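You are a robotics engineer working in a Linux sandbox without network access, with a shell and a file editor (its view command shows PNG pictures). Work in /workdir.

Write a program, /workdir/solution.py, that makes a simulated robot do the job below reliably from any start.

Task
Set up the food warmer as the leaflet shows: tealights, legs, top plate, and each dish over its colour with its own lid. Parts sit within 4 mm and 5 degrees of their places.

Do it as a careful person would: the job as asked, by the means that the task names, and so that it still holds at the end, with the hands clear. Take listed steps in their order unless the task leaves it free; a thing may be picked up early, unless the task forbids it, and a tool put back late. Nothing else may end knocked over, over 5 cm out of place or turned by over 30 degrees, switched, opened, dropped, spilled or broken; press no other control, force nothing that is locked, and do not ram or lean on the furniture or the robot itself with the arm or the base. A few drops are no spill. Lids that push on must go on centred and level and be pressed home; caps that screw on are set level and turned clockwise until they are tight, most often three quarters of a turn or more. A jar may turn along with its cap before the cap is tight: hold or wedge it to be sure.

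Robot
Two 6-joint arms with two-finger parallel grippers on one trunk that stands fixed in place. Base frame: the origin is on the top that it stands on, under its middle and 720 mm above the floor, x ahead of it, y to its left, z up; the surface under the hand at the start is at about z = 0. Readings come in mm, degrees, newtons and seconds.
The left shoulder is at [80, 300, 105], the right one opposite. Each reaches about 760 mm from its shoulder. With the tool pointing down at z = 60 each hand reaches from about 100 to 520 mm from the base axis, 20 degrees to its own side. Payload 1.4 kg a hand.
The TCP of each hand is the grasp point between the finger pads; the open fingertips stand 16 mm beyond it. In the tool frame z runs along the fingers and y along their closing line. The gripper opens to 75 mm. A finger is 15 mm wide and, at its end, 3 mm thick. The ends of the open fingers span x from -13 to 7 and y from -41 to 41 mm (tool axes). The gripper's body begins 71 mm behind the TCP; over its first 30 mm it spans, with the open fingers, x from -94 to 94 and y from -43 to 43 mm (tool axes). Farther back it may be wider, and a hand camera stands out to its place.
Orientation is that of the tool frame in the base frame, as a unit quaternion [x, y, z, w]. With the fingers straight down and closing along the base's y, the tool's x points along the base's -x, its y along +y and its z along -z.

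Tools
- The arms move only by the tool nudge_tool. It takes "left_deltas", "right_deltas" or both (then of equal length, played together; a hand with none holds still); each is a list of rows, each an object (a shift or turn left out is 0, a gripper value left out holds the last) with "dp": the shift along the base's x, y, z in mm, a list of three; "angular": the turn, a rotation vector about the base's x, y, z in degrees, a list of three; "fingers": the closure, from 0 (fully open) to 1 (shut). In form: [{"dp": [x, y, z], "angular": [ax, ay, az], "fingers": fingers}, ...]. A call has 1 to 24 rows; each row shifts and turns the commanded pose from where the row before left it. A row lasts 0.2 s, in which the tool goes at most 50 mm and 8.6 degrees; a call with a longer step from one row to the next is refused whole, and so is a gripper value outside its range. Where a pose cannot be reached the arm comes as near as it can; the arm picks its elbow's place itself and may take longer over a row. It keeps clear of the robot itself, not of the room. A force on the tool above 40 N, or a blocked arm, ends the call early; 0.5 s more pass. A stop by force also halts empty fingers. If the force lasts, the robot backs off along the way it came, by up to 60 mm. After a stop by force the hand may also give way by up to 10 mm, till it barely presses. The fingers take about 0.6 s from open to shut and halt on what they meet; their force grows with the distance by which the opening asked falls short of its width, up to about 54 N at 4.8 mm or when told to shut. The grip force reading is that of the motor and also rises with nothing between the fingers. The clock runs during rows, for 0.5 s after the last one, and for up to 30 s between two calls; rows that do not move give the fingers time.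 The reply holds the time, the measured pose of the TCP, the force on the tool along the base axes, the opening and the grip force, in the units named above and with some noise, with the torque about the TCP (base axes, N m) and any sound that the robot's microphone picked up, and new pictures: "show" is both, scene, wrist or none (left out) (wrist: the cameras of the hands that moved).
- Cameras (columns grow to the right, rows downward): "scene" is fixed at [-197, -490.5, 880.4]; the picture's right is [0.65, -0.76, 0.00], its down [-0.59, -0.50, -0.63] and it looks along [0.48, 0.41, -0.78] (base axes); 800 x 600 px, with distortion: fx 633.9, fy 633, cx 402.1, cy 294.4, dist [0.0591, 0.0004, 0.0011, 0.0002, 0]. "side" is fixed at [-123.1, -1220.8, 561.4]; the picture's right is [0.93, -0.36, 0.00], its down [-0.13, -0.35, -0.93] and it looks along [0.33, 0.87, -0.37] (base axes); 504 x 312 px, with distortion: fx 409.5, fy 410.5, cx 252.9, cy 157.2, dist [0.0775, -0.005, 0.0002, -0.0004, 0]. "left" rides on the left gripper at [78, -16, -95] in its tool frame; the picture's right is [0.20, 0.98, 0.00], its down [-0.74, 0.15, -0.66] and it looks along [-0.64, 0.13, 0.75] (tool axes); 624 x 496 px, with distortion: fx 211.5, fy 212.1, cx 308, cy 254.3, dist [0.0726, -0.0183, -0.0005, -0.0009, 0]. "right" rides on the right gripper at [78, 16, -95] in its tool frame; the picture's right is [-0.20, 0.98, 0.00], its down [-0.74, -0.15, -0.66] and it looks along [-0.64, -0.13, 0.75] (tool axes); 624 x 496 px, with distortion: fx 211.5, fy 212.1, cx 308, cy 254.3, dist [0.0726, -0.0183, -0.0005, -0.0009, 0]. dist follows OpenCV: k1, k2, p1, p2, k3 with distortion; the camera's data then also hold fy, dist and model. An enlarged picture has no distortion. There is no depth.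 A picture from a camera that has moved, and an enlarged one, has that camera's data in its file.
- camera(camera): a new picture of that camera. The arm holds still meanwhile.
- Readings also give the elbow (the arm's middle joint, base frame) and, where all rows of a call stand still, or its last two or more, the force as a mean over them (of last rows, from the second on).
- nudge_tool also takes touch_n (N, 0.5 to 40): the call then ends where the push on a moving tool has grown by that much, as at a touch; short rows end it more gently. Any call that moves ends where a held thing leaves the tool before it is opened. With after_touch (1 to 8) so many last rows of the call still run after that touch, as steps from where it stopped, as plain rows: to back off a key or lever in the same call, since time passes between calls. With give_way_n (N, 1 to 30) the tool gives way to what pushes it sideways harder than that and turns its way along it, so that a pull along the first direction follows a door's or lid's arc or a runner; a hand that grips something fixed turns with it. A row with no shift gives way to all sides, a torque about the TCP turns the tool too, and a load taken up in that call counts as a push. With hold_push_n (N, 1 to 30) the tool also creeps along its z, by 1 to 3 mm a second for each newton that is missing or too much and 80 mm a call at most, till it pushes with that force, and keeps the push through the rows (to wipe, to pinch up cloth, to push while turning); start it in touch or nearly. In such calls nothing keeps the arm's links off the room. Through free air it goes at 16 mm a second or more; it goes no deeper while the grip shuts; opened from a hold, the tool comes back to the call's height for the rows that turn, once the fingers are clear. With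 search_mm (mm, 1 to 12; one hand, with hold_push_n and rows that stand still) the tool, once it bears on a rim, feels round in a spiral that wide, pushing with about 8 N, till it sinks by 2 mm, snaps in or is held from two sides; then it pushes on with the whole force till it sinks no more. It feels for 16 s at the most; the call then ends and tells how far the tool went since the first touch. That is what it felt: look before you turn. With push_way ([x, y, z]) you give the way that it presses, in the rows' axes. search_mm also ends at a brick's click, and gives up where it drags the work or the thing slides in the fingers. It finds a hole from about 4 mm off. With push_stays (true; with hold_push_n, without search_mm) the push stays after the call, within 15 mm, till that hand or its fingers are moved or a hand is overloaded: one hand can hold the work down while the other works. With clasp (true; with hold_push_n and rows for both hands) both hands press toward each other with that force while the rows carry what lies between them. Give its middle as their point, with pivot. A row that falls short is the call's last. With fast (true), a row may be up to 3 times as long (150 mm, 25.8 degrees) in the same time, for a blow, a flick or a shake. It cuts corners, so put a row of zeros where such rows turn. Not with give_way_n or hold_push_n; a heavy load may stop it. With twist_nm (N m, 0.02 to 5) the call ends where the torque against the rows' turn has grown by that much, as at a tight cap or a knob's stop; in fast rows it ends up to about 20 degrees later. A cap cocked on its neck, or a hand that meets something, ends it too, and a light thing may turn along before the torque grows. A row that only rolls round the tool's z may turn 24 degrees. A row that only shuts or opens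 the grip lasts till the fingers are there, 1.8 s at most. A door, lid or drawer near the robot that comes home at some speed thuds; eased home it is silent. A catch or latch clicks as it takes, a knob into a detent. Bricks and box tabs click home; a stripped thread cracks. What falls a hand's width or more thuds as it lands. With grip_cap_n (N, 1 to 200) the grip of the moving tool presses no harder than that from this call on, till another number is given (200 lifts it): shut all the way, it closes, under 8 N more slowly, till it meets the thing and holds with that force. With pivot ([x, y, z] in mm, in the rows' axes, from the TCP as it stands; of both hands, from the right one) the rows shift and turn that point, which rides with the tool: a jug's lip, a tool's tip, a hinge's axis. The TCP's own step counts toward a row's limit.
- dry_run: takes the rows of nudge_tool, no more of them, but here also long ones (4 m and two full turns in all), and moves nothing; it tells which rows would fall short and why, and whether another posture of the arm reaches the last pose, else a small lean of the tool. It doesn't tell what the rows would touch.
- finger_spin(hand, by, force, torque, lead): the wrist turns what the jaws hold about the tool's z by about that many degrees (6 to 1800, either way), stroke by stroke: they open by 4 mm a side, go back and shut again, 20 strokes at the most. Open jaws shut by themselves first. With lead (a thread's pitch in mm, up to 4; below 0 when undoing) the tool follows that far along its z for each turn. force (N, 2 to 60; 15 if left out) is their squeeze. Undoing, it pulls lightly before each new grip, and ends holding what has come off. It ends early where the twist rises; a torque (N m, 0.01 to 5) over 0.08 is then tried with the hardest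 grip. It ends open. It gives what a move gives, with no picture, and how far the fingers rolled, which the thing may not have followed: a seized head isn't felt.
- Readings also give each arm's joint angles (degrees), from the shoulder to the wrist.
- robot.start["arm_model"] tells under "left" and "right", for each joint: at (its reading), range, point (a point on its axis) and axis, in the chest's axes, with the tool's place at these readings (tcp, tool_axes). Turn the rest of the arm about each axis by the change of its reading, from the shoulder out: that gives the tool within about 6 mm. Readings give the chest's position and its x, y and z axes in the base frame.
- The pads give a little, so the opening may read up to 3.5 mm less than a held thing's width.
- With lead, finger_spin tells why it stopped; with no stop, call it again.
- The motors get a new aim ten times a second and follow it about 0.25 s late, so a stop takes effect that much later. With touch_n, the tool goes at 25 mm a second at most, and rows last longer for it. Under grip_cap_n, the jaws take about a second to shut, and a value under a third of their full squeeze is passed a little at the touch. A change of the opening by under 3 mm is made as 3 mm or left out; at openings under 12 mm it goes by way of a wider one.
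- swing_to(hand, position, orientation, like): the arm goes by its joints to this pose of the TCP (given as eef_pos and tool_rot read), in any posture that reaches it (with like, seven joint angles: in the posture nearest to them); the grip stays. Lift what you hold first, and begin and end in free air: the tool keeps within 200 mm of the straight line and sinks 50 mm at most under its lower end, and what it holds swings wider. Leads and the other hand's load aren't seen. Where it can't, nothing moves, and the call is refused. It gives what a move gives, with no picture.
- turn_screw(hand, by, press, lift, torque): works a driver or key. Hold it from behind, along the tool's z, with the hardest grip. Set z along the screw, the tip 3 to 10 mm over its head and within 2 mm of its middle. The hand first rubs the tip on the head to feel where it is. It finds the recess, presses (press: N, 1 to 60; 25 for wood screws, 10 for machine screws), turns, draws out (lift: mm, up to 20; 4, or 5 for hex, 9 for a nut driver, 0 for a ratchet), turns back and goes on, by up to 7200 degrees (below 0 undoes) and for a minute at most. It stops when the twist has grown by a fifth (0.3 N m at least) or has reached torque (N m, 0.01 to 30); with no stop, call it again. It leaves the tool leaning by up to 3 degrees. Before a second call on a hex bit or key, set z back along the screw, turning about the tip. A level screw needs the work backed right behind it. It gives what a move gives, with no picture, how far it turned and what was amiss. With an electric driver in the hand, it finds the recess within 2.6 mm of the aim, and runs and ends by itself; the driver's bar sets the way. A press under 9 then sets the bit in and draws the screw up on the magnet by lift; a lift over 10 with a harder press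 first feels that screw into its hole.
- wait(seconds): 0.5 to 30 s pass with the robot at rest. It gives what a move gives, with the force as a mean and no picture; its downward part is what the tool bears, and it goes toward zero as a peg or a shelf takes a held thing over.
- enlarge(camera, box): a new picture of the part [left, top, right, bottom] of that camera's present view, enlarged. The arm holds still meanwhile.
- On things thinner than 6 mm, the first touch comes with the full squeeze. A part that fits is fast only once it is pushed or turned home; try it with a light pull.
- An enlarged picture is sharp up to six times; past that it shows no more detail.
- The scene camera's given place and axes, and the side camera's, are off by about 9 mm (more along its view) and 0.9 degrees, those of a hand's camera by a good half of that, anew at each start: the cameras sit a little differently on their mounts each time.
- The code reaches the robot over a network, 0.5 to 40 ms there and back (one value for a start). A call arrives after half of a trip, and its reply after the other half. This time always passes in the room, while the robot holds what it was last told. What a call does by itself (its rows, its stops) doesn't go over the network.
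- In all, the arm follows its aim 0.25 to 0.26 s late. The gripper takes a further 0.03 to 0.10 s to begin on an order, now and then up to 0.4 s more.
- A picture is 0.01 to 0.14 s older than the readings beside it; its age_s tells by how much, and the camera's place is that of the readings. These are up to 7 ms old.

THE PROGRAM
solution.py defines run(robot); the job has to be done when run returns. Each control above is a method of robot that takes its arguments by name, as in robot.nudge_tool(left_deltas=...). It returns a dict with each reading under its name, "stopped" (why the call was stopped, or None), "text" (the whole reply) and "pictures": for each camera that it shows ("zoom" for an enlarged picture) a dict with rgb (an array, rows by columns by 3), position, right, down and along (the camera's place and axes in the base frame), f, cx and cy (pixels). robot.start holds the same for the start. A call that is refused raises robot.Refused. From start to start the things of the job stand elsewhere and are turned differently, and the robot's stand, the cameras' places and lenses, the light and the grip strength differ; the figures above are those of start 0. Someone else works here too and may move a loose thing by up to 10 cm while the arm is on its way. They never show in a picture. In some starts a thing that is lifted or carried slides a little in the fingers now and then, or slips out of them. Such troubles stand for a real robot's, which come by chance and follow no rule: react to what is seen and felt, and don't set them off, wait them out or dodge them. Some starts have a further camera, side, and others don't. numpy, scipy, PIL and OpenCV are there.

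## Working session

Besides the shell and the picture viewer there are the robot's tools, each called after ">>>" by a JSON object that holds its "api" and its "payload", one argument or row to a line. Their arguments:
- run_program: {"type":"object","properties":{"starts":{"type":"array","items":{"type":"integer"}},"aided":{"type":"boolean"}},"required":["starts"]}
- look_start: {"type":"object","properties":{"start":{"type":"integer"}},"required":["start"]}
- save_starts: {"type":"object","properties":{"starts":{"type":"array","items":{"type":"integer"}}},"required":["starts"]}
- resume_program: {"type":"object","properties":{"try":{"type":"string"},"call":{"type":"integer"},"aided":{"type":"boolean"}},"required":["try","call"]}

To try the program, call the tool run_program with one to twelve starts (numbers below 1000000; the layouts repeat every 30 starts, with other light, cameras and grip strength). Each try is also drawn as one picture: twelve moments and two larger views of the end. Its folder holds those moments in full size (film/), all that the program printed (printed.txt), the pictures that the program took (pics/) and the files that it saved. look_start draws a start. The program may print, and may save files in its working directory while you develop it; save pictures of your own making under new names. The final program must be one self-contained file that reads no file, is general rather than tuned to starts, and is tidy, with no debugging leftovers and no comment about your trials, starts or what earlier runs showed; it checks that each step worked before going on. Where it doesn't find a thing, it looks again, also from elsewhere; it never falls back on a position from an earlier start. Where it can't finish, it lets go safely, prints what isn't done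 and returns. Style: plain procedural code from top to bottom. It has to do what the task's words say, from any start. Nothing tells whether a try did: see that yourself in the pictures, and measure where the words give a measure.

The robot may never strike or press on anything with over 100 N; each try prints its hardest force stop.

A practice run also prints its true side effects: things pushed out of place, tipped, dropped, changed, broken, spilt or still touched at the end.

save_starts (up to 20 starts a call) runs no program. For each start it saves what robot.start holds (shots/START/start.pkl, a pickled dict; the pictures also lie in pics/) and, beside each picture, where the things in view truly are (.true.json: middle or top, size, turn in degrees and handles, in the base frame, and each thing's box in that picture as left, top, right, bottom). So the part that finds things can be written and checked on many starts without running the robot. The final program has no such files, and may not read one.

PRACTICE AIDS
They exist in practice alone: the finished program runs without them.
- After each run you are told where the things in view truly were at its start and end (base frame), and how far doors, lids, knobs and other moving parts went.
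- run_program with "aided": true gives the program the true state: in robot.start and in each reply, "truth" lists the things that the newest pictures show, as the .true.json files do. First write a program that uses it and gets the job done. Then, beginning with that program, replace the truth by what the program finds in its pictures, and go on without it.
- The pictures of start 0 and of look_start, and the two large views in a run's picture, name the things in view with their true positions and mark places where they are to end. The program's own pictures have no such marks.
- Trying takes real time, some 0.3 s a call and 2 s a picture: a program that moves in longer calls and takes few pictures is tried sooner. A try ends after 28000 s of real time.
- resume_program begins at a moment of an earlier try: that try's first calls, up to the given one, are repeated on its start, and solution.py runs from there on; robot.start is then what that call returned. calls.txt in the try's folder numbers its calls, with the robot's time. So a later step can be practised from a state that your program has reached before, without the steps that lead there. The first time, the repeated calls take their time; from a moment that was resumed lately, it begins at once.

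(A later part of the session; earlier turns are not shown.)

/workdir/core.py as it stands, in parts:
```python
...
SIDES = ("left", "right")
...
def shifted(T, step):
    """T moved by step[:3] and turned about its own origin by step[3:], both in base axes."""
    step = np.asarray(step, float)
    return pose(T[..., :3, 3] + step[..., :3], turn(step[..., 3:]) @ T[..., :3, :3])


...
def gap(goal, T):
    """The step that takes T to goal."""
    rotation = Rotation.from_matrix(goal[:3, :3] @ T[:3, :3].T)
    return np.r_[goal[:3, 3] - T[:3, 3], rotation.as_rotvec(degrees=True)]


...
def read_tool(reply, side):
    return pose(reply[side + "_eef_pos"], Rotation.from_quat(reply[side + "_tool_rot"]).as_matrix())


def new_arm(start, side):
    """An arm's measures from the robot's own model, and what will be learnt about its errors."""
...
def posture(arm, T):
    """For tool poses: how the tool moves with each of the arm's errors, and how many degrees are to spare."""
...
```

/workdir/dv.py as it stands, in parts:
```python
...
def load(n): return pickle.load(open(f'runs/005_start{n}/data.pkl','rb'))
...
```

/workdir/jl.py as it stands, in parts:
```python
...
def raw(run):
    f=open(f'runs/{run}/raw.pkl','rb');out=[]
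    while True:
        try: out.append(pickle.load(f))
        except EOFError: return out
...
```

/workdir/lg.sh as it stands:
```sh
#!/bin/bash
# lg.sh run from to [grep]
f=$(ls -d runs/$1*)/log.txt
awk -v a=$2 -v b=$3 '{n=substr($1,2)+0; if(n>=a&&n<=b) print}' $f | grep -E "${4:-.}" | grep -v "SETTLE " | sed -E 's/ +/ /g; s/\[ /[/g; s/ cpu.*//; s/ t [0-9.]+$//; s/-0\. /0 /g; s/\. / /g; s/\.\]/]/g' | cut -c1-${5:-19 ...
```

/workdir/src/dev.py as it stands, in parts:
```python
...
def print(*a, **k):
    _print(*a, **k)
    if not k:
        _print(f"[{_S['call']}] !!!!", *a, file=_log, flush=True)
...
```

```bash
cd /workdir && ./lg.sh 014_start0 69 82 "\.l |\.r |look|LET" 170; echo; ./lg.sh 014_start0 96 109 "\.l |\.r |look|LET" 170; echo; ./lg.sh 014_start2 70 84 "\.l |\.r |look|LET" 170; echo;  ./lg.sh 014_start2 152 165 "\.l |\.r |look|LET" 170
```

```text
[69] look base [243.9 -189.8 7.9] yaw 0.2 tilt 0.0 change [-0.1 0 0 0 0 0.1] TRUE [241.0, -190.0] foot 8.0 yaw -90.0 tilt 0
[69] look tealight 3 [248 -290 37.5] yaw -18.1 tilt 11.0 change [0.2 -0.5 0.1 0 -0.3 -0.1] TRUE [242.0, -289.0] foot 33.0 yaw 127.0 tilt 10
[70] .r n2 cmd [-0.4 1 -4.4 0.2 0 0.3] got [2.2 1 -3.2 0.3 -0.2 0.1] at [244 -288.2 51.4] F [-2.4 0.7 -1.7] op 36.6 g 12.0
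[71] .r n2 cmd [-2.6 0 -1.2 0 0 0 ] got [-3 0.5 -2.2 0 0.3 0.1] at [241 -287.7 49.2] F [0.3 -0.6 0.6] op 36.6 g 12.5
[72] .r n2 cmd [0.5 -0.6 1.1 0 0 0 ] got [-0.2 -0.3 0.2 0 0.1 0 ] at [240.8 -288 49.4] F [0.4 0.2 0.3] op 36.6 g 12.9
[73] .r n2 cmd [0.7 -0.3 0.9 0 0 0 ] got [0.2 -0.1 0.5 0 0 0 ] at [241 -288.1 49.9] F [-0.2 0.1 0.1] op 36.6 g 12.3
[74] .r n5 cmd [0.4 -0.1 -8.1 -0.2 -0.3 0.1] got [1.5 0.1 -5.9 -0.3 -0.8 0 ] at [242.5 -288 44 ] F [0.3 -0.7 0.1] op 36.6 g 12.5
[75] .r n2 cmd [0 0 -2.5 0 0 0 ] got [0 0.2 -0.1 -0.1 0 0 ] at [242.5 -287.8 43.9] F [0.9 -1.3 3.8] op 36.6 g 12.1
[76] .r n3 cmd [1.2 0.4 4.6 -0.3 -0.4 -0.1] got [0.5 -0.5 1.7 0 -0.3 -0.1] at [243 -288.3 45.6] F [2.5 -0.5 -0.6] op 36.6 g 12.2
[77] .r n7 cmd [-8 2.2 1.7 -0.1 -0.3 -0.1] got [-4.7 2.9 1.9 0 -0.6 0 ] at [238.3 -285.4 47.5] F [0.5 -0.8 0.3] op 36.6 g 12.1
[78] .r n4 cmd [-3.8 1.2 0 0 0 0 ] got [-1.6 0.9 1.3 -0.2 -0.7 -0.1] at [236.7 -284.5 48.8] F [0.6 -0.9 1.3] op 36.6 g 12.1
[79] .r n4 cmd [6 -0.1 3.2 -0.2 -1.3 -0.1] got [0.2 0.6 0.3 -0.2 -0.1 0 ] at [236.9 -283.9 49.1] F [-1.3 -0.9 -0.7] op 36.6 g 11.7
[79] LET_GO tealight 3 [243.8 -284.7 32.4] yaw -18.2 tilt 13.2 right at [239.2 -283.6 51.9] lean 12 roll -24
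[80] .r n3 cmd [0 0 0 0 0 0] got [0.1 0.2 0 0 0 0 ] at [237 -283.7 49.1] F [-0.7 -0.5 0.4] op 51.6 g 0.1
[81] .r n6 cmd [0.4 0.8 24.8 -0.2 -0.1 0 ] got [-0.5 0 25.2 0 0.2 0 ] at [236.5 -283.7 74.3] F [0.7 0.3 -0.7] op 51.6 g 0.0
[82] look base [244 -189.8 7.9] yaw 0.1 tilt 0.0 change [0 0 0 0 0 -0.1] TRUE [241.0, -190.0] foot 8.0 yaw -90.0 tilt 0
[82] look tealight 3 [244.5 -286.1 23.1] yaw -17.7 tilt 4.9 change [0.2 1.7 1.1 4.6 1.7 0 ] TRUE [240.0, -286.0] foot 21.0 yaw 128.0 tilt 8

[96] .r n2 cmd [-3.3 0.8 1 0.2 0 -0.2] got [-2.5 0.7 1.4 0.1 -0.2 0.1] at [241.2 -286.7 57.2] F [1.1 0.1 0.9] op 38.4 g 9.8
[97] look base [244.1 -189.8 7.9] yaw 0.1 tilt 0.0 change [0 -0.2 0 0 0 -0.1] TRUE [241.0, -190.0] foot 8.0 yaw -90.0 tilt 0
[97] look tealight 3 [247.9 -288.4 39.2] yaw -11.9 tilt 10.9 change [-0.8 0.1 -0.4 0.9 0.2 -0.2] TRUE [242.0, -287.0] foot 36.0 yaw 110.0 tilt 10
[98] .r n2 cmd [0.6 -0.1 -5.7 -0.9 -0.2 0.2] got [-1.1 -1.1 -5.6 -0.6 -0.3 0 ] at [240.1 -287.8 51.6] F [1 -0.6 0.5] op 38.4 g 9.3
[99] .r n2 cmd [0.8 1.1 -0.5 0 0 0 ] got [0.1 1.2 -0.1 0 -0.1 -0.1] at [240.2 -286.6 51.5] F [0.1 -0.2 -0.5] op 38.4 g 9.2
[100] .r n5 cmd [0.7 -0.1 -8.8 -0.2 0.4 0 ] got [1.7 0.8 -6.1 -0.1 0.4 0.1] at [241.9 -285.8 45.4] F [1.2 -0.3 3.5] op 38.4 g 10.1
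[101] .r n2 cmd [0 0 -2.5 0 0 0 ] got [0 0 -0.1 0 0 0 ] at [241.9 -285.8 45.3] F [-0.7 -0.7 5.3] op 38.4 g 9.9
[102] .r n2 cmd [0 0 -2.5 0 0 0 ] got [0 0.1 -0.1 0 0 0 ] at [241.9 -285.7 45.2] F [0.5 -0.3 8.6] op 38.4 g 9.0
[103] .r n4 cmd [1.1 1 7.5 0.1 0 0.1] got [-0.1 0 0.4 -0.2 0 0 ] at [241.8 -285.7 45.6] F [-1.5 -1.3 -0.3] op 38.4 g 9.2
[104] .r n8 cmd [-8.9 1.8 0.4 -0.2 0 0 ] got [-3.8 2.6 0.8 -0.3 -0.4 0.1] at [238 -283.1 46.4] F [2.4 -1 0.5] op 38.4 g 9.0
[105] .r n4 cmd [-3.9 0.8 0 0 0 0 ] got [-1.8 1.1 0.9 -0.1 -0.3 0 ] at [236.2 -282 47.3] F [0.1 -1.3 1.4] op 38.4 g 9.5
[106] .r n4 cmd [7.1 1.1 1.7 -0.4 -0.8 0.1] got [0.2 0.7 -0.7 -0.4 0.4 0 ] at [236.4 -281.3 46.6] F [-0.8 -1.4 0.4] op 38.4 g 9.3
[106] LET_GO tealight 3 [243.3 -283.2 28.6] yaw -11.5 tilt 11.6 right at [239 -280 48.8] lean 15 roll -18
[107] .r n3 cmd [0 0 0 0 0 0] got [1 0 0.4 0.1 -0.2 0 ] at [237.4 -281.3 47 ] F [0.3 1.1 -0.2] op 52.2 g 0.0
[108] .r n6 cmd [1.5 0.8 24.1 -0.3 0.2 0.1] got [0.8 1.5 24.1 -0.3 0.1 0 ] at [238.2 -279.8 71.1] F [-2.2 -1.1 -2.1] op 52.2 g 0.0
[109] look base [244.1 -190.1 7.9] yaw 0.1 tilt 0.0 change [0 -0.2 0 0 0 0 ] TRUE [241.0, -190.0] foot 8.0 yaw -90.0 tilt 0
[109] look tealight 3 [239.8 -280.9 27.9] yaw -11.5 tilt 10.2 change [-4.6 7 6 9.5 3.7 0 ] TRUE [239.0, -284.0] foot 22.0 yaw 110.0 tilt 11

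[70] .r n2 cmd [-1 0.6 -1 0 0 0 ] got [0 0.4 0 0 0 0 ] at [243.7 -290.3 55.5] F [0.3 -0.5 -0.1] op 37.0 g 12.4
[71] look base [238.6 -192.8 7.9] yaw 0.0 tilt 0.0 change [0 0.2 0 0 0 0.1] TRUE [241.0, -190.0] foot 8.0 yaw -90.0 tilt 0
[71] look tealight 2 [243.1 -293 37.9] yaw -24.3 tilt 11.8 change [0.4 -0.3 -0.3 -0.4 -0.4 0 ] TRUE [244.0, -289.0] foot 33.0 yaw -161.0 tilt 11
[72] .r n2 cmd [-1.2 0.4 -4.8 0.8 0.5 0.5] got [-0.4 0.5 -4.2 0.9 0.4 0.4] at [243.3 -289.8 51.3] F [-0.4 0.7 1.5] op 37.0 g 12.1
[73] .r n2 cmd [-0.8 -0.2 -0.6 0 0 0 ] got [-1.3 -0.1 -1.6 0 0.2 0.1] at [242 -289.9 49.7] F [1.1 1 0.1] op 37.0 g 12.0
[74] .r n2 cmd [0.5 -0.1 1 0 0 0 ] got [-0.4 -0.1 0.3 0 0 0 ] at [241.6 -290 50 ] F [0.7 0.5 -0.5] op 37.0 g 12.3
[75] .r n2 cmd [0.9 0 0.7 0 0 0 ] got [0.1 -0.3 0 -0.1 0 -0.1] at [241.7 -290.3 50 ] F [-0.9 0.9 -0.8] op 37.0 g 11.9
[76] .r n2 cmd [0.9 0.3 0.7 0 0 0 ] got [0.5 0 0 0 0.1 0 ] at [242.2 -290.3 50 ] F [-1.2 0.2 0.1] op 37.0 g 12.3
[77] .r n5 cmd [0.4 0.4 -7.8 0 -0.2 0.1] got [3 0.2 -5.9 0 -0.4 0.1] at [245.2 -290.1 44.1] F [0.9 -0.2 0.9] op 37.0 g 12.4
[78] .r n3 cmd [2.6 -0.2 1.9 0.1 -0.1 0 ] got [0.7 -0.9 0.7 0.1 -0.1 -0.1] at [245.9 -291 44.8] F [-0.5 1.3 0.9] op 37.0 g 12.3
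[79] .r n7 cmd [-7.4 2.7 0.7 0.1 -0.2 -0.1] got [-4.5 3.4 0.4 0.2 -0.3 0.1] at [241.4 -287.6 45.2] F [0.2 -1.1 -0.2] op 37.0 g 12.5
[80] .r n4 cmd [-3.6 1.6 0 0 0 0 ] got [-3.6 2.4 2 0.1 -0.1 0 ] at [237.8 -285.2 47.2] F [0.9 -1.1 1.2] op 37.0 g 12.1
[81] .r n3 cmd [3.6 0.6 2.4 0.2 -0.3 0.1] got [1.4 0.3 0.9 0.1 -0.3 -0.1] at [239.2 -284.9 48.1] F [-1.6 0 -1.3] op 37.0 g 11.7
[81] LET_GO tealight 2 [238.7 -287.1 30.6] yaw -24.1 tilt 11.6 right at [233.8 -285.7 49.7] lean 11 roll -29
[82] .r n3 cmd [0 0 0 0 0 0] got [-0.2 0.4 -0.4 0 0.1 0.1] at [239 -284.5 47.7] F [-1.7 0.1 -1.1] op 52.1 g 0.0
[83] .r n6 cmd [1.1 0.7 25 0.1 -0.1 0 ] got [1.6 -0.9 23.9 0.1 0 0 ] at [240.6 -285.4 71.6] F [-1 0.5 -1.4] op 52.1 g 0.0
[84] look base [238.7 -193 7.9] yaw -0.1 tilt 0.0 change [0.1 -0.2 0 0 0 -0.1] TRUE [241.0, -190.0] foot 8.0 yaw -90.0 tilt 0
[84] look tealight 2 [236.4 -285.4 27.7] yaw -23.7 tilt 9.1 change [-2.2 5.4 5.7 9.1 0.6 0 ] TRUE [241.0, -285.0] foot 21.0 yaw -161.0 tilt 9

[152] .r n2 cmd [3.9 -0.6 -4.2 -0.7 1.6 -0.9] got [4.2 -1.5 -4.2 -0.6 1.4 -0.9] at [245.6 -190.6 59.7] F [-0.2 -0.3 0.2] op 37.0 g 13.4
[153] .r n2 cmd [-0.4 1.1 -0.8 0 0 0 ] got [0.5 0.4 -0.2 0.1 0 -0.2] at [246.1 -190.2 59.5] F [-0.7 -0.7 0.7] op 37.0 g 13.0
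[154] look base [239.9 -192.9 7.9] yaw -0.8 tilt 0.1 change [-0.1 0.3 0 0 0 0.1] TRUE [241.0, -190.0] foot 8.0 yaw -90.0 tilt 0
[154] look tealight 3 [245.1 -192.7 38.3] yaw 22.7 tilt 12.6 change [1 -0.3 0.5 0.6 -1.1 -0.1] TRUE [245.0, -191.0] foot 34.0 yaw -67.0 tilt 11
[155] .r n2 cmd [-1.5 1.6 -1.1 -0.9 1.3 0.5] got [-1.2 1.1 -3 -0.9 1.5 0.4] at [244.9 -189.1 56.5] F [0.4 0.1 -1.1] op 37.0 g 13.6
[156] look base [238.7 -192.4 7.9] yaw -0.1 tilt 0.0 change [-1.2 0.5 0 0 0 0.7] TRUE [241.0, -190.0] foot 8.0 yaw -90.0 tilt 0
[156] look tealight 3 [243.6 -192.4 35.2] yaw 23.0 tilt 11.7 change [0.3 -0.5 -0.1 0.4 -0.7 -0.1] TRUE [244.0, -191.0] foot 32.0 yaw -67.0 tilt 9
[157] .r n2 cmd [-1.5 1.6 -2.1 -0.4 0.6 0.9] got [-1.8 1.8 -1.5 -0.3 0.3 0.9] at [243.1 -187.3 55 ] F [0.3 -0.4 -1.4] op 37.0 g 13.4
[158] .r n5 cmd [0.3 -0.2 -9.1 -0.1 0.3 0 ] got [1.4 0.7 -7.3 0 0.2 0 ] at [244.5 -186.6 47.7] F [-0.8 0.5 0.7] op 37.0 g 13.0
[159] .r n2 cmd [1.1 0.9 1.8 0.1 0 0 ] got [0.5 -0.4 0.5 -0.1 0.1 0 ] at [245 -187 48.2] F [-1.9 -1.2 -2.6] op 37.0 g 13.1
[160] .r n7 cmd [-7.6 -4.2 0.5 -0.1 0.1 0 ] got [-5.6 -2.5 1.1 0.2 -0.3 0 ] at [239.4 -189.5 49.3] F [2.3 0.5 0.9] op 37.0 g 13.6
[161] .r n4 cmd [-3.6 -1.7 0 0 0 0 ] got [-2.3 -0.5 1.7 0.3 -0.3 0 ] at [237.1 -190 51 ] F [2.5 0.5 1.7] op 37.0 g 13.3
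[162] .r n3 cmd [3.8 2.5 2.9 0.5 -0.6 0.1] got [-0.2 0.5 0.3 -0.3 0.2 0 ] at [236.9 -189.5 51.3] F [0.2 -1 0.1] op 37.0 g 13.2
[162] LET_GO tealight 3 [235.5 -192.8 30 ] yaw 23.9 tilt 11.4 right at [231.8 -194.5 52.2] lean 9 roll -8
[163] .r n3 cmd [0 0 0 0 0 0] got [0.2 -0.1 0.2 0 0.1 0.1] at [237.1 -189.6 51.5] F [-1.1 -1.5 -0.7] op 52.1 g 0.1
[164] .r n6 cmd [0.1 0.5 25 -0.3 0.3 0.1] got [-0.2 0.5 24 0 0.2 0 ] at [236.9 -189.1 75.5] F [0.1 -0.5 -0.2] op 52.1 g 0.1
[165] look base [239.8 -192.8 7.9] yaw -0.8 tilt 0.0 change [1.1 -0.4 0 0 0 -0.7] TRUE [241.0, -190.0] foot 8.0 yaw -90.0 tilt 0
[165] look tealight 3 [231.8 -193.9 28.4] yaw 24.1 tilt 8.5 change [-6.9 -1.5 6.5 -1.1 8.4 0 ] TRUE [239.0, -190.0] foot 21.0 yaw -66.0 tilt 9
```

```bash
cd /workdir && cat > t9.py <<'EOF'
import pickle,numpy as np
from core import *
import jl
from scipy.optimize import minimize
np.set_printoptions(precision=2,suppress=True,linewidth=200)
start=pickle.load(open('shots/0/start.pkl','rb'))
def data(run,side):
    arm=new_arm(start,side);out=[];read=None
    for c,k,r in jl.raw(run):
        new=read_tool(r,side);rows=k.get(side+'_deltas')
        if read is not None and rows:
            T=read;du=[]
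            for x in rows:
                st=np.r_[x.get('dp',[0,0,0]),x.get('angular',[0,0,0])].astype(float)
                if st.any():
                    mid=shifted(T,st/2);du.append(np.linalg.solve(posture(arm,mid)[0][:,:6],st));T=shifted(T,st)
            if du:
                J=posture(arm,new)[0][:,:6];size=norm(gap(T,read)[:3])
                lagchange=np.linalg.solve(J,gap(T,new))
                free=norm(r[side+'_wrist_force'])<2.6 and norm(F)<2.6 and not r['stopped']
                out.append((np.array(du),lagchange,J,size,free))
        read=new;F=r[side+'_wrist_force']
    return out
D={(run,side):data(run,side) for run in('013_start0','013_start2','014_start0','014_start2') for side in SIDES}
def errs(w,d,obs=0.0):
    s=np.zeros(6);E=[];E0=[];Q=[]
    for du,lc,J,size,free in d:
        s0=s.copy()
        for u in du: s=np.clip(s+u,-w,w)
        e=lc-(s-s0)
        if size<14 and free:
            E.append((J@e)[:3]);E0.append((J@lc)[:3]);Q.append((e,lc,s-s0,du.sum(0)))
        if size<14: s=np.clip(s+obs*e,-w,w)
    return np.array(E),np.array(E0),np.array(Q)
for key,d in D.items():
    f=lambda p: np.mean(np.abs(errs(np.abs(p[:6]),d,p[6])[2][:,0]))
    r=minimize(f,np.r_[np.full(6,.2),.5],method='Powell',options={'maxfev':500,'xtol':.01})
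    E,E0,Q=errs(np.abs(r.x[:6]),d,r.x[6])
    print(key,len(E),'w',r.x,'rms',E0.std(0),'->',E.std(0),'joint',Q[:,1].std(0),'->',Q[:,0].std(0))
EOF
python3 t9.py
```

```text
('013_start0', 'left') 29 w [-0.04  0.57 -0.36  0.21 -0.33  0.04  1.22] rms [ 0.74  0.78  1.87] -> [ 0.75  0.82  1.02] joint [ 0.10  0.25  0.34  0.30  0.17  0.11] -> [ 0.10  0.15  0.23  0.22  0.12  0.11]
('013_start0', 'right') 88 w [-0.06  0.20  0.20  0.12  0.16 -0.06  0.38] rms [ 1.13  1.27  1.24] -> [ 0.96  1.01  0.83] joint [ 0.13  0.24  0.32  0.28  0.16  0.14] -> [ 0.11  0.17  0.22  0.25  0.13  0.13]
('013_start2', 'left') 30 w [-0.00 -0.36  0.00  0.11  0.00  0.19  0.48] rms [ 0.66  0.77  1.70] -> [ 0.64  1.04  1.08] joint [ 0.08  0.27  0.26  0.24  0.07  0.15] -> [ 0.08  0.13  0.26  0.23  0.07  0.14]
('013_start2', 'right') 26 w [ 0.11  0.27  0.21  0.21 -0.07 -0.12  0.27] rms [ 1.22  0.74  1.00] -> [ 1.04  0.65  0.92] joint [ 0.17  0.28  0.30  0.23  0.13  0.23] -> [ 0.15  0.19  0.21  0.15  0.11  0.19]
('014_start0', 'left') 52 w [ 0.12 -0.28  0.17  0.15 -0.38 -0.10  0.53] rms [ 0.67  0.62  1.53] -> [ 0.56  0.57  0.90] joint [ 0.12  0.22  0.30  0.23  0.16  0.14] -> [ 0.09  0.13  0.25  0.19  0.13  0.13]
('014_start0', 'right') 63 w [ 0.02  0.30  0.21  0.13 -0.05 -0.07  0.34] rms [ 1.62  0.74  1.10] -> [ 0.98  0.60  0.81] joint [ 0.15  0.23  0.30  0.28  0.13  0.16] -> [ 0.15  0.20  0.18  0.22  0.12  0.16]
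('014_start2', 'left') 59 w [ 0.10 -0.34  0.16  0.11  0.05  0.07  0.24] rms [ 0.72  0.86  1.45] -> [ 0.72  0.79  1.32] joint [ 0.10  0.30  0.40  0.34  0.14  0.16] -> [ 0.09  0.21  0.36  0.31  0.13  0.15]
('014_start2', 'right') 162 w [ 0.12  0.20  0.24  0.18  0.28 -0.11  0.39] rms [ 1.05  0.66  1.08] -> [ 0.68  0.56  0.79] joint [ 0.17  0.25  0.31  0.24  0.14  0.20] -> [ 0.15  0.18  0.21  0.18  0.10  0.17]
```

```bash
cd /workdir && ./lg.sh 014_start0 321 344 "." 200 | grep -v settled
```

```text
[321] locate cam change [-0.5 -0.2 -0.3 0.1 -0.1 -0.1] board:67/0.99 base:77/1.00 plate:94/0.87 reddish:53/0.78 yellowdish:50/0.99 greendish:23/0.72 tealight1:19/1.00 tealight2:16/1.00
[321] refit leg 2 slack 1 support 0.91 change [-0.3 0.2 0.2 0.3 -0.6 -0.3]
[321] look base [243.9 -189.3 7.9] yaw 0.1 tilt 0.1 change [0 0 0 0 0 -0] TRUE [241.0, -190.0] foot 8.0 yaw -90.0 tilt 0
[321] look leg 2 [244.4 -30.8 22.1] yaw 179.7 tilt 0.7 change [-0.3 0.2 0.2 0.3 -0.6 -0.3] TRUE [241.0, -32.0] foot 22.0 yaw -90.0 tilt 0
[321] seated? leg 2 True [1 0.2 0.8]
[321] seated? leg 2 True [1 0 0.4]
[321] INSTALLED leg 2 True
[321] INSTALL plate
[321] PICK plate left at [408.6 -17.1 56.1] lean 22 roll 46; right at [409.5 -361.1 56.7] lean 8 roll 10
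[322] .l n3 cmd [0 0 0 0 0 0] got [0.2 -0.1 1.1 -0.3 0.2 0 ] at [239.8 -30.5 115.9] F [2.9 -1.5 -0.2] op 35.4 g 0.2
[322] .r n3 cmd [0 0 0 0 0 0] got [0.1 0.1 0 0 0 -0.3] at [212.4 -425.8 157.7] F [-0.5 0.5 0.1] op 35.4 g 0.0
[323] .l n18 cmd [166.3 13.9 -14.3 -17.9 -12.9 1.8] got [166.1 13.3 -12 -18.1 -13.2 1.8] at [405.9 -17.2 103.9] F [0.6 -1 0.7] op 35.4 g 0.0
[324] .l n3 cmd [1 0.8 -14.3 0.5 0.1 -0.1] got [1.1 0.1 -12.3 0.1 0.2 0 ] at [407 -17.1 91.6] F [0 -0.2 0.9] op 35.4 g 0.0
[325] .r n22 cmd [195.5 64.5 -69.1 -2.6 -7.4 40 ] got [193.7 64.5 -69 -2.7 -7.6 39.7] at [406.1 -361.3 88.7] F [-1.6 0.6 -0.5] op 35.4 g 0.0
[326] .r n2 cmd [1.5 0.3 -4.4 0.1 0.1 0.5] got [2.4 0.8 -4 0 0 0.3] at [408.5 -360.5 84.7] F [-1.1 -0.7 -0.7] op 35.4 g 0.1
[328] locate cam change [-0.8 -0.2 0 0.2 -0.1 -0.4] [0.6 0.2 0.3 0 0 -0.3] board:143/0.64 plate:347/0.90 redlid:53/0.84 yellowlid:46/0.90
[328] look plate [409.4 -189.1 20.1] yaw 0.1 tilt 0.0 change [0.4 0 0 0 0 -0.1] TRUE [406.0, -190.0] foot 20.0 yaw -90.0 tilt 0
[329] .l n3 cmd [1.1 -0.5 -7.2 0.1 -0.2 0.3] got [1.1 -0.8 -5.9 0 -0.1 -0.1] at [408.2 -17.7 85.5] F [0.1 -0.4 1 ] op 35.4 g 0.1
[329] .r n3 cmd [-0.5 0.5 -5.8 0 -0.3 0.3] got [0.4 -0.8 -5.2 -0.1 0 0.2] at [408.9 -361.3 79.5] F [-0.2 -0.1 -0.5] op 35.4 g 0.0
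[330] .l n2 cmd [-0.2 0.8 -3.1 0 0 0 ] got [-0.7 0.6 -3.8 0.1 0.1 0.1] at [407.5 -17.1 81.7] F [-0.3 -0.2 0.3] op 35.4 g 0.0
[330] .r n2 cmd [-1.7 0.7 -1 0 0 0 ] got [-1.4 0.4 -2.6 0 0.1 0 ] at [407.5 -360.9 76.9] F [0.9 -0.3 0.3] op 35.4 g 0.1
[331] .l n5 cmd [0.5 0.2 -23.4 0.4 -0.3 0.2] got [1.3 1.2 -22 0.5 -0.9 0.3] at [408.8 -15.9 59.7] F [0.2 0.8 0.5] op 35.4 g 0.1
[331] .r n5 cmd [-0.7 0.4 -22.4 0.2 -0.3 0.2] got [-1.2 0.5 -20.4 0.2 -0.5 0.4] at [406.3 -360.4 56.5] F [-0.7 -1 0.2] op 35.4 g 0.1
[332] .l n2 cmd [-0.8 -1 -1.4 0 0 0 ] got [-1.6 -0.1 -3.2 0.1 0.2 0 ] at [407.2 -16 56.5] F [0.6 1.1 0 ] op 35.4 g 0.1
[332] .r n2 cmd [0.5 -0.1 -2 0 0 0 ] got [0 -0.4 -1.3 0 -0.1 0 ] at [406.3 -360.8 55.2] F [0.1 0.3 -0.3] op 35.4 g 0.1
[333] .l n2 cmd [0.8 -0.9 1.8 0 0 0 ] got [0.5 -0.2 0.2 0 0.1 0 ] at [407.7 -16.2 56.7] F [-2 1 -0.6] op 35.4 g 0.1
[333] .r n2 cmd [0.5 0.3 -0.7 0 0 0 ] got [0.5 0.6 -0.4 0 0 0 ] at [406.8 -360.2 54.8] F [-0.4 -0.8 0.9] op 35.4 g 0.1
[334] .l n2 cmd [0.3 -0.7 1.6 0 0 0 ] got [1.4 -1.5 1.6 -0.1 -0.2 0 ] at [409.1 -17.7 58.3] F [-1.4 1.1 0 ] op 35.4 g 0.0
[334] .r n2 cmd [0 -0.3 -0.3 0 0 0 ] got [-0.1 -0.2 -1.6 0 0.2 0 ] at [406.7 -360.4 53.2] F [-1.7 0.2 0.1] op 35.4 g 0.0
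[335] .l n2 cmd [-1.1 0.8 0 0 0 0 ] got [0 0.2 0 0 0 0 ] at [409.1 -17.5 58.3] F [-0.8 -0.1 -0.2] op 35.4 g 0.0
[335] .r n2 cmd [0.1 -0.1 1.3 0 0 0 ] got [-0.1 -0.1 0.3 0 0.1 0 ] at [406.6 -360.5 53.5] F [-1.9 -0.3 -0.2] op 35.4 g 0.0
[336] .l n2 cmd [-1.1 0.6 0 0 0 0 ] got [-1.3 0.7 -1.3 0.2 0.2 0 ] at [407.8 -16.8 57 ] F [1 -1.3 0.1] op 35.4 g 0.0
[336] .r n2 cmd [0.2 0 1.1 0 0 0 ] got [-0.1 0.2 0.2 0.1 0 0 ] at [406.5 -360.3 53.7] F [-1.5 0.1 -0.6] op 35.4 g 0.0
[337] .l n3 cmd [0 0 0 0 0 0] got [-0.1 -0.4 -0.5 -0.3 0.2 0.3] at [407.7 -17.2 56.5] F [0.7 -1.6 0 ] op 7.5 g 54.2
[337] .r n3 cmd [0 0 0 0 0 0] got [1.1 0.2 -0.2 0 -0.3 0.1] at [407.6 -360.1 53.5] F [0.7 -0.1 0.3] op 7.5 g 54.1
[338] .l n5 cmd [-0.2 -0.4 19.5 -0.3 0.2 0.3] got [-1.8 0.5 14.7 0.4 0.8 0.1] at [405.9 -16.7 71.2] F [-0.5 0.5 -2 ] op 7.5 g 54.0
[338] .r n5 cmd [1.4 0.2 19.8 0 -0.3 0.1] got [-1.5 0.7 14.5 0.2 0.9 0 ] at [406.1 -359.4 68 ] F [0.2 0 -1.4] op 7.5 g 53.7
[340] locate cam change [0 0 0.1 0 0 0 ] [-0.4 0 -0.2 0 0 0 ] board:65/0.77 redlid:51/0.71 yellowlid:57/0.90
[340] refit plate slack 1 support 0.74 change [-0.8 0.1 0.5 0 0.4 0.4]
[340] refit plate slack 3 support 0.74 change [-0.8 0.1 0.6 0 0.4 0.4]
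[340] refit plate slack 8 support 0.75 change [-0.8 0.1 0.6 0 0.4 0.4]
[340] look plate [406.2 -188.4 35.1] yaw 0.4 tilt 1.2 change [-0.9 0.1 0.4 0 0.4 0.3] TRUE [404.0, -188.0] foot 33.0 yaw -90.0 tilt 1
[340] PUT_DOWN plate seat [244.2 -189.1 96.9] yaw -0.1 tilt 0.0
[341] .l n13 cmd [-164 0 84.5 0.6 -0.1 -0.3] got [-86.7 -0.4 89.5 0 -0.2 -0.4] at [319.2 -17.1 160.7] F [0.7 0.2 -0.5] op 0.0 g 41.5
[341] .r n13 cmd [-164.6 0.7 85.2 0.3 -0.4 -0.4] got [-72.6 -2.5 88 -0.4 -3 -2.2] at [333.5 -361.9 156 ] F [0.3 -0.2 -0.6] op 7.5 g 54.4
[341] STOP/TEXT stopped in row 8 (left hand): the held thing left the tool; the commanded pose is now the measured one ['stopped in row 8 (left hand): the held thing left the tool; the commanded pose 
[341] !!!! plate: the plate slipped out
[341] PUT_DOWN plate seat [244.2 -189.1 96.9] yaw -0.1 tilt 0.0
[342] .r n10 cmd [-90.3 2.5 2.7 0.5 1.7 1.8] got [-65.9 -1.9 4.4 -0.2 -4.4 -5 ] at [267.6 -363.8 160.4] F [4.1 -0.8 -0.7] op 8.1 g 53.9
[343] .r n5 cmd [-24.5 4.4 -7.8 0.7 6 6.8] got [-14.7 -1 -7.6 -1.3 3.6 4.7] at [252.9 -364.8 152.8] F [5.1 -3.1 1.2] op 9.9 g 53.9
[344] locate cam change [2.3 -1 0.8 -0.4 -0.6 -0.6] board:75/0.68 base:29/0.73 redlid:30/0.94 yellowlid:7/1.00 greenlid:49/0.99 leg1:14/0.73 tealight2:5/1.00 tealight3:4/1.00
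[344] refit leg 2 slack 8 support 0.00 change [0 0 0 0 0 0]
[344] refit leg 2 slack 8 support 0.07 change [-1.1 -0.8 0 0 0 -0.8]
[344] refit leg 2 slack 8 support 0.06 change [0 -2.9 0 0 0 -0.7]
[344] refit leg 2 slack 8 support 0.00 change [0 0 0 0 0 0]
[344] refit plate slack 1 support 0.10 change [1.5 -0.1 0.6 -0.3 -0.7 0.6]
[344] refit plate slack 3 support 0.09 change [2.7 -0.2 0.6 0.1 0.1 0.5]
[344] refit plate slack 8 support 0.78 change [37.5 -13.7 -28.6 -11.1 -12.2 -8.8]
[344] look leg 1 [244 -346.7 21.9] yaw -180.0 tilt 0.0 change [-0.1 0.8 0 0 0 -0.2] TRUE [240.0, -348.0] foot 22.0 yaw -90.0 tilt 0
[344] look leg 2 [244.4 -30.8 21.9] yaw 179.7 tilt 0.0 change [0 0 0 0 0 0] TRUE [240.0, -32.0] foot 22.0 yaw -90.0 tilt 0
[344] look plate [303.2 -211.3 85.6] yaw -9.6 tilt 20.3 change [41.5 -15.3 -29.1 -11.5 -12.8 -9.2] TRUE [296.0, -207.0] foot 34.0 yaw -103.0 tilt 20
[344] !!!! plate: the leg 2 isn't where it was
[344] PUT_DOWN plate seat [244.2 -188.8 96.9] yaw -0.1 tilt 0.0
[344] !!!! plate: the plate can't be set down as it is held
[344] PUT_DOWN plate seat [244.2 -188.8 96.9] yaw -0.1 tilt 0.0
[344] !!!! plate: the plate can't be set down as it is held
[344] PUT_DOWN plate seat [244.2 -188.8 96.9] yaw -0.1 tilt 0.0
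[344] !!!! plate: the plate can't be set down as it is held
[344] PUT_DOWN plate seat [244.2 -188.8 96.9] yaw -0.1 tilt 0.0
[344] !!!! plate: the plate can't be set down as it is held
[344] PUT_DOWN plate seat [244.2 -188.8 96.9] yaw -0.1 tilt 0.0
[344] !!!! plate: the plate can't be set down as it is held
[344] PUT_DOWN plate seat [244.2 -188.8 96.9] yaw -0.1 tilt 0.0
[344] !!!! plate: the plate can't be set down as it is held
[344] INSTALLED plate False
```

View /workdir/runs/014_start0/film.png

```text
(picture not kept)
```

```bash
cd /workdir && ./lg.sh 014_start2 316 360 "look|LET|PUT|seated" 170 | head -24;  ./lg.sh 014_start2 361 465 "look|LET|PUT|seated|PICK" 170; ./lg.sh 014_start2 448 456 "\.r" 170
```

```text
[318] look leg 1 [239.5 -35.1 21.8] yaw 179.2 tilt 0.0 change [0.6 -0.5 0 0 0 0.2] TRUE [241.0, -32.0] foot 22.0 yaw -91.0 tilt 0
[318] look leg 2 [236.9 -350.1 21.8] yaw 0.1 tilt 0.0 change [-0.9 0.6 0 0 0 0 ] TRUE [240.0, -348.0] foot 22.0 yaw -90.0 tilt 0
[318] look plate [235.7 -191.3 119.2] yaw 0.0 tilt 0.8 change [-1.5 0.6 0.6 0.2 -0.9 0.1] TRUE [239.0, -189.0] foot 117.0 yaw -90.0 tilt 0
[323] look leg 1 [239.5 -35.1 21.8] yaw 179.2 tilt 0.0 change [0 0 0 0 0 -0] TRUE [241.0, -32.0] foot 22.0 yaw -91.0 tilt 0
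[323] look leg 2 [237.3 -349.8 21.8] yaw 0.1 tilt 0.0 change [0.3 0.3 0 0 0 0 ] TRUE [240.0, -348.0] foot 22.0 yaw -90.0 tilt 0
[323] look plate [238.6 -192.3 117.4] yaw -0.3 tilt 0.4 change [-0.3 -0.1 0.2 0 0 0.1] TRUE [242.0, -190.0] foot 116.0 yaw -90.0 tilt 0
[332] look leg 1 [239.5 -35.1 21.8] yaw 179.2 tilt 0.0 change [0 0 0 0 0 0] TRUE [241.0, -32.0] foot 22.0 yaw -90.0 tilt 0
[332] look leg 2 [237.4 -349.5 21.8] yaw 0.1 tilt 0.0 change [0.1 0.2 0 0 0 -0.1] TRUE [241.0, -348.0] foot 22.0 yaw -90.0 tilt 0
[332] look plate [238.2 -194 117.6] yaw -0.6 tilt 0.7 change [-0.1 -0.2 0 0.1 0.1 0 ] TRUE [242.0, -192.0] foot 114.0 yaw -91.0 tilt 1
[345] look leg 1 [239.6 -35 21.8] yaw 179.2 tilt 0.0 change [0.1 0.1 0 0 0 0 ] TRUE [242.0, -32.0] foot 22.0 yaw -90.0 tilt 0
[345] look leg 2 [237.5 -349.6 21.8] yaw 0.0 tilt 0.0 change [0.2 0 0 0 0 0 ] TRUE [241.0, -348.0] foot 22.0 yaw -90.0 tilt 0
[345] look plate [238.8 -196.6 118.1] yaw -0.5 tilt 0.9 change [0.1 0.3 0.2 0.2 0.3 -0.1] TRUE [243.0, -195.0] foot 114.0 yaw -90.0 tilt 1
[349] look leg 1 [239.7 -34.7 21.8] yaw 179.1 tilt 0.0 change [0.2 0.3 0 0 0 -0.1] TRUE [242.0, -32.0] foot 22.0 yaw -90.0 tilt 0
[349] look leg 2 [237.7 -349.5 21.8] yaw 0.0 tilt 0.0 change [0.1 0.1 0 0 0 0 ] TRUE [241.0, -348.0] foot 22.0 yaw -90.0 tilt 0
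[349] look plate [238.6 -191.9 117 ] yaw -0.3 tilt 0.1 change [-0.2 0.1 0 -0.1 -0.1 0 ] TRUE [242.0, -190.0] foot 115.0 yaw -90.0 tilt 1
[356] LET_GO plate [238.4 -192.8 97.7] yaw -0.2 tilt 0.3 left at [241.5 -20.1 133.3] lean 24 roll 65; right at [238.9 -364.9 132.6] lean 9 roll 20
[360] look leg 1 [240 -34.7 21.8] yaw 179.4 tilt 0.0 change [0.2 0 0 0 0 0.3] TRUE [242.0, -32.0] foot 22.0 yaw -90.0 tilt 0
[360] look leg 2 [238 -349.9 21.8] yaw -0.2 tilt 0.0 change [0.3 -0.5 0 0 0 -0.2] TRUE [241.0, -348.0] foot 22.0 yaw -90.0 tilt 0
[360] look plate [238.8 -192.1 97.8] yaw -0.2 tilt 0.3 change [0.4 0.6 0.9 0.2 -0.2 0 ] TRUE [242.0, -190.0] foot 97.0 yaw -90.0 tilt 0
[360] seated? plate True [0.3 0.9 0.4]
[360] seated? plate True [0.3 0 0.2]
[366] look red dish [220.1 183.3 8 ] yaw 0.0 tilt 0.0 change [0.2 0.4 0 0 0 0 ] TRUE [221.0, 185.0] foot 8.0 yaw -90.0 tilt 0
[371] look red dish [221.1 184.9 23.5] yaw -23.6 tilt 0.7 change [3.3 1.6 -0.4 -0.4 0 0.1] TRUE [222.0, 187.0] foot 23.0 yaw -86.0 tilt 1
[371] PUT_DOWN red dish spot [220 60 8] yaw 90.0 tilt 0.0
[374] look red dish [221.3 58.7 16.8] yaw -23.9 tilt 0.2 change [-0.1 -0.2 -0.6 -0.2 -0.1 0.1] TRUE [223.0, 62.0] foot 16.0 yaw -87.0 tilt 1
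[378] LET_GO red dish [220.3 60.3 8.6] yaw -24.3 tilt 0.5 left at [233.8 96.8 53 ] lean 1 roll 25
[381] look red dish [220.2 59.5 8 ] yaw -24.3 tilt 0.9 change [-0.1 -0.8 0 -0.9 0.1 0 ] TRUE [221.0, 63.0] foot 8.0 yaw -87.0 tilt 0
[381] seated? red dish True [0.5 0 0.9]
[381] PICK red dish right at [181.9 72.1 53 ] lean 0 roll -0
[388] look red dish [220.5 61.1 8 ] yaw -24.3 tilt 0.0 change [0.3 1.6 0 0 0 0 ] TRUE [221.0, 63.0] foot 8.0 yaw -87.0 tilt 0
[396] look red dish [220.3 66.4 26.9] yaw 71.8 tilt 0.2 change [-0.6 3.7 0.3 0 0.1 0 ] TRUE [221.0, 68.0] foot 27.0 yaw -83.0 tilt 0
[396] PUT_DOWN red dish seat [238.9 -94.3 66.8] yaw -0.1 tilt 0.0
[399] look plate [239.8 -193.1 96.8] yaw -0.3 tilt 0.0 change [1.1 -0.8 0 0 0 -0.2] TRUE [242.0, -190.0] foot 97.0 yaw -90.0 tilt 0
[399] look red dish [238.7 -94 109.2] yaw 71.9 tilt 1.3 change [-0.5 0.4 -0.1 0.5 0.3 0.1] TRUE [239.0, -92.0] foot 110.0 yaw -82.0 tilt 1
[407] LET_GO red dish [239.5 -94.6 72.3] yaw 71.6 tilt 0.1 right at [201.4 -84.5 118.8] lean 1 roll 15
[410] look plate [239.7 -193.5 96.8] yaw -0.3 tilt 0.0 change [-0.1 -0.4 0 0 0 0 ] TRUE [242.0, -190.0] foot 97.0 yaw -90.0 tilt 0
[410] look red dish [239.5 -94.8 66 ] yaw 71.7 tilt 0.8 change [0 -0.2 -0.8 0 0.8 0 ] TRUE [241.0, -92.0] foot 67.0 yaw -83.0 tilt 0
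[410] seated? red dish True [1 -0.8 0.8]
[410] seated? red dish True [1 0 0]
[410] PICK yellow dish left at [353.7 241.8 53 ] lean 0 roll -1
[416] look yellow dish [344.2 202.4 8 ] yaw 0.0 tilt 0.0 change [-1.1 0.1 0 0 0 0 ] TRUE [346.0, 205.0] foot 8.0 yaw -90.0 tilt 0
[422] look yellow dish [345.3 204.9 17.9] yaw -12.0 tilt 5.8 change [2.3 3.2 -4.6 5.6 0.6 0 ] TRUE [347.0, 206.0] foot 13.0 yaw -87.0 tilt 6
[422] PUT_DOWN yellow dish spot [220 60 8] yaw 90.0 tilt 0.0
[425] look yellow dish [221.9 60.5 18.8] yaw -29.9 tilt 0.2 change [1 0.2 -0.2 0 0.1 0.2] TRUE [223.0, 64.0] foot 18.0 yaw -105.0 tilt 1
[429] LET_GO yellow dish [217.3 57.9 8.3] yaw -30.1 tilt 0.4 left at [234.1 95 54.6] lean 6 roll 20
[432] look yellow dish [217.2 58.4 8 ] yaw -30.1 tilt 0.8 change [-0.1 0.6 0 -0.8 -0.2 0 ] TRUE [218.0, 62.0] foot 8.0 yaw -105.0 tilt 0
[432] seated? yellow dish False [3.3 0 0.8]
[432] PICK yellow dish right at [178.8 70.9 53 ] lean 0 roll -0
[439] look yellow dish [217.4 59.1 8 ] yaw -30.1 tilt 0.8 change [0.3 0.7 0 0 0 0 ] TRUE [218.0, 62.0] foot 8.0 yaw -105.0 tilt 0
[444] look yellow dish [214.3 63.5 19.6] yaw 72.0 tilt 6.5 change [-2.6 4.1 -3.6 0.6 6.4 0.1] TRUE [218.0, 66.0] foot 13.0 yaw -99.0 tilt 7
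[444] PUT_DOWN yellow dish seat [239.7 -193.3 66.8] yaw -0.3 tilt 0.0
[448] look plate [238.8 -193 96.8] yaw -0.3 tilt 0.0 change [-0.8 0.4 0 0 0 0.1] TRUE [242.0, -190.0] foot 97.0 yaw -90.0 tilt 0
[448] look yellow dish [239.5 -193.6 109.1] yaw 53.5 tilt 0.8 change [0 1.1 0.8 0.8 0.3 -0.1] TRUE [241.0, -191.0] foot 110.0 yaw -117.0 tilt 1
[457] look plate [238.8 -192.7 96.9] yaw -0.2 tilt 0.0 change [0 0.3 0 0 0 0 ] TRUE [242.0, -190.0] foot 97.0 yaw -90.0 tilt 0
[457] look yellow dish [239.7 -191.9 107.4] yaw 53.4 tilt 0.5 change [-0.3 -0.2 0.1 0.3 0.3 0 ] TRUE [241.0, -189.0] foot 108.0 yaw -117.0 tilt 0
[449] .r n3 cmd [-1.2 -0.3 -7.3 -0.7 -0.4 0.2] got [-1.9 -0.7 -7.5 -0.7 -0.5 0.3] at [208.7 -168.8 145.3] F [1.2 0.4 -0.1] op 12.3 g 29.1
[450] .r n2 cmd [0.8 1.7 0.8 0 0 0 ] got [0.7 1 0 0 0 0 ] at [209.4 -167.8 145.3] F [-0.1 -1 -1.6] op 12.3 g 28.6
[451] .r n2 cmd [0.1 0.7 0.8 0 0 0 ] got [0.2 1 1.5 0.1 -0.1 0 ] at [209.6 -166.8 146.8] F [-0.1 -1.6 -2.4] op 12.3 g 29.1
[452] .r n15 cmd [-0.4 -0.6 -33.3 0.1 -0.1 0 ] got [0 0.9 -27.6 0.4 -0.2 0 ] at [209.6 -165.9 119.2] F [2.2 0.2 7.3] op 12.3 g 28.6
[453] .r n2 cmd [0 0 -2.5 0 0 0 ] got [0.7 -0.4 0.2 0.2 -0.3 -0.1] at [210.3 -166.3 119.4] F [1.4 0.7 6.3] op 12.3 g 29.2
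[454] .r n2 cmd [0 0 -2.5 0 0 0 ] got [-0.2 -0.1 -0.2 0.2 -0.1 0 ] at [210.1 -166.4 119.2] F [0.2 0.7 9.1] op 12.3 g 29.2
[455] .r n5 cmd [0.9 1 10.7 0.6 -0.6 -0.1] got [0.1 0.2 0.7 -0.3 0.3 0 ] at [210.2 -166.2 119.9] F [-1.2 -0.7 -1.5] op 12.3 g 28.3
[456] .r n7 cmd [-0.7 -0.8 30.8 -0.6 0.6 0.1] got [0.2 0.5 30.5 -0.1 0 -0.3] at [210.4 -165.7 150.4] F [-1 -1 -1.9] op 12.3 g 28.7
```

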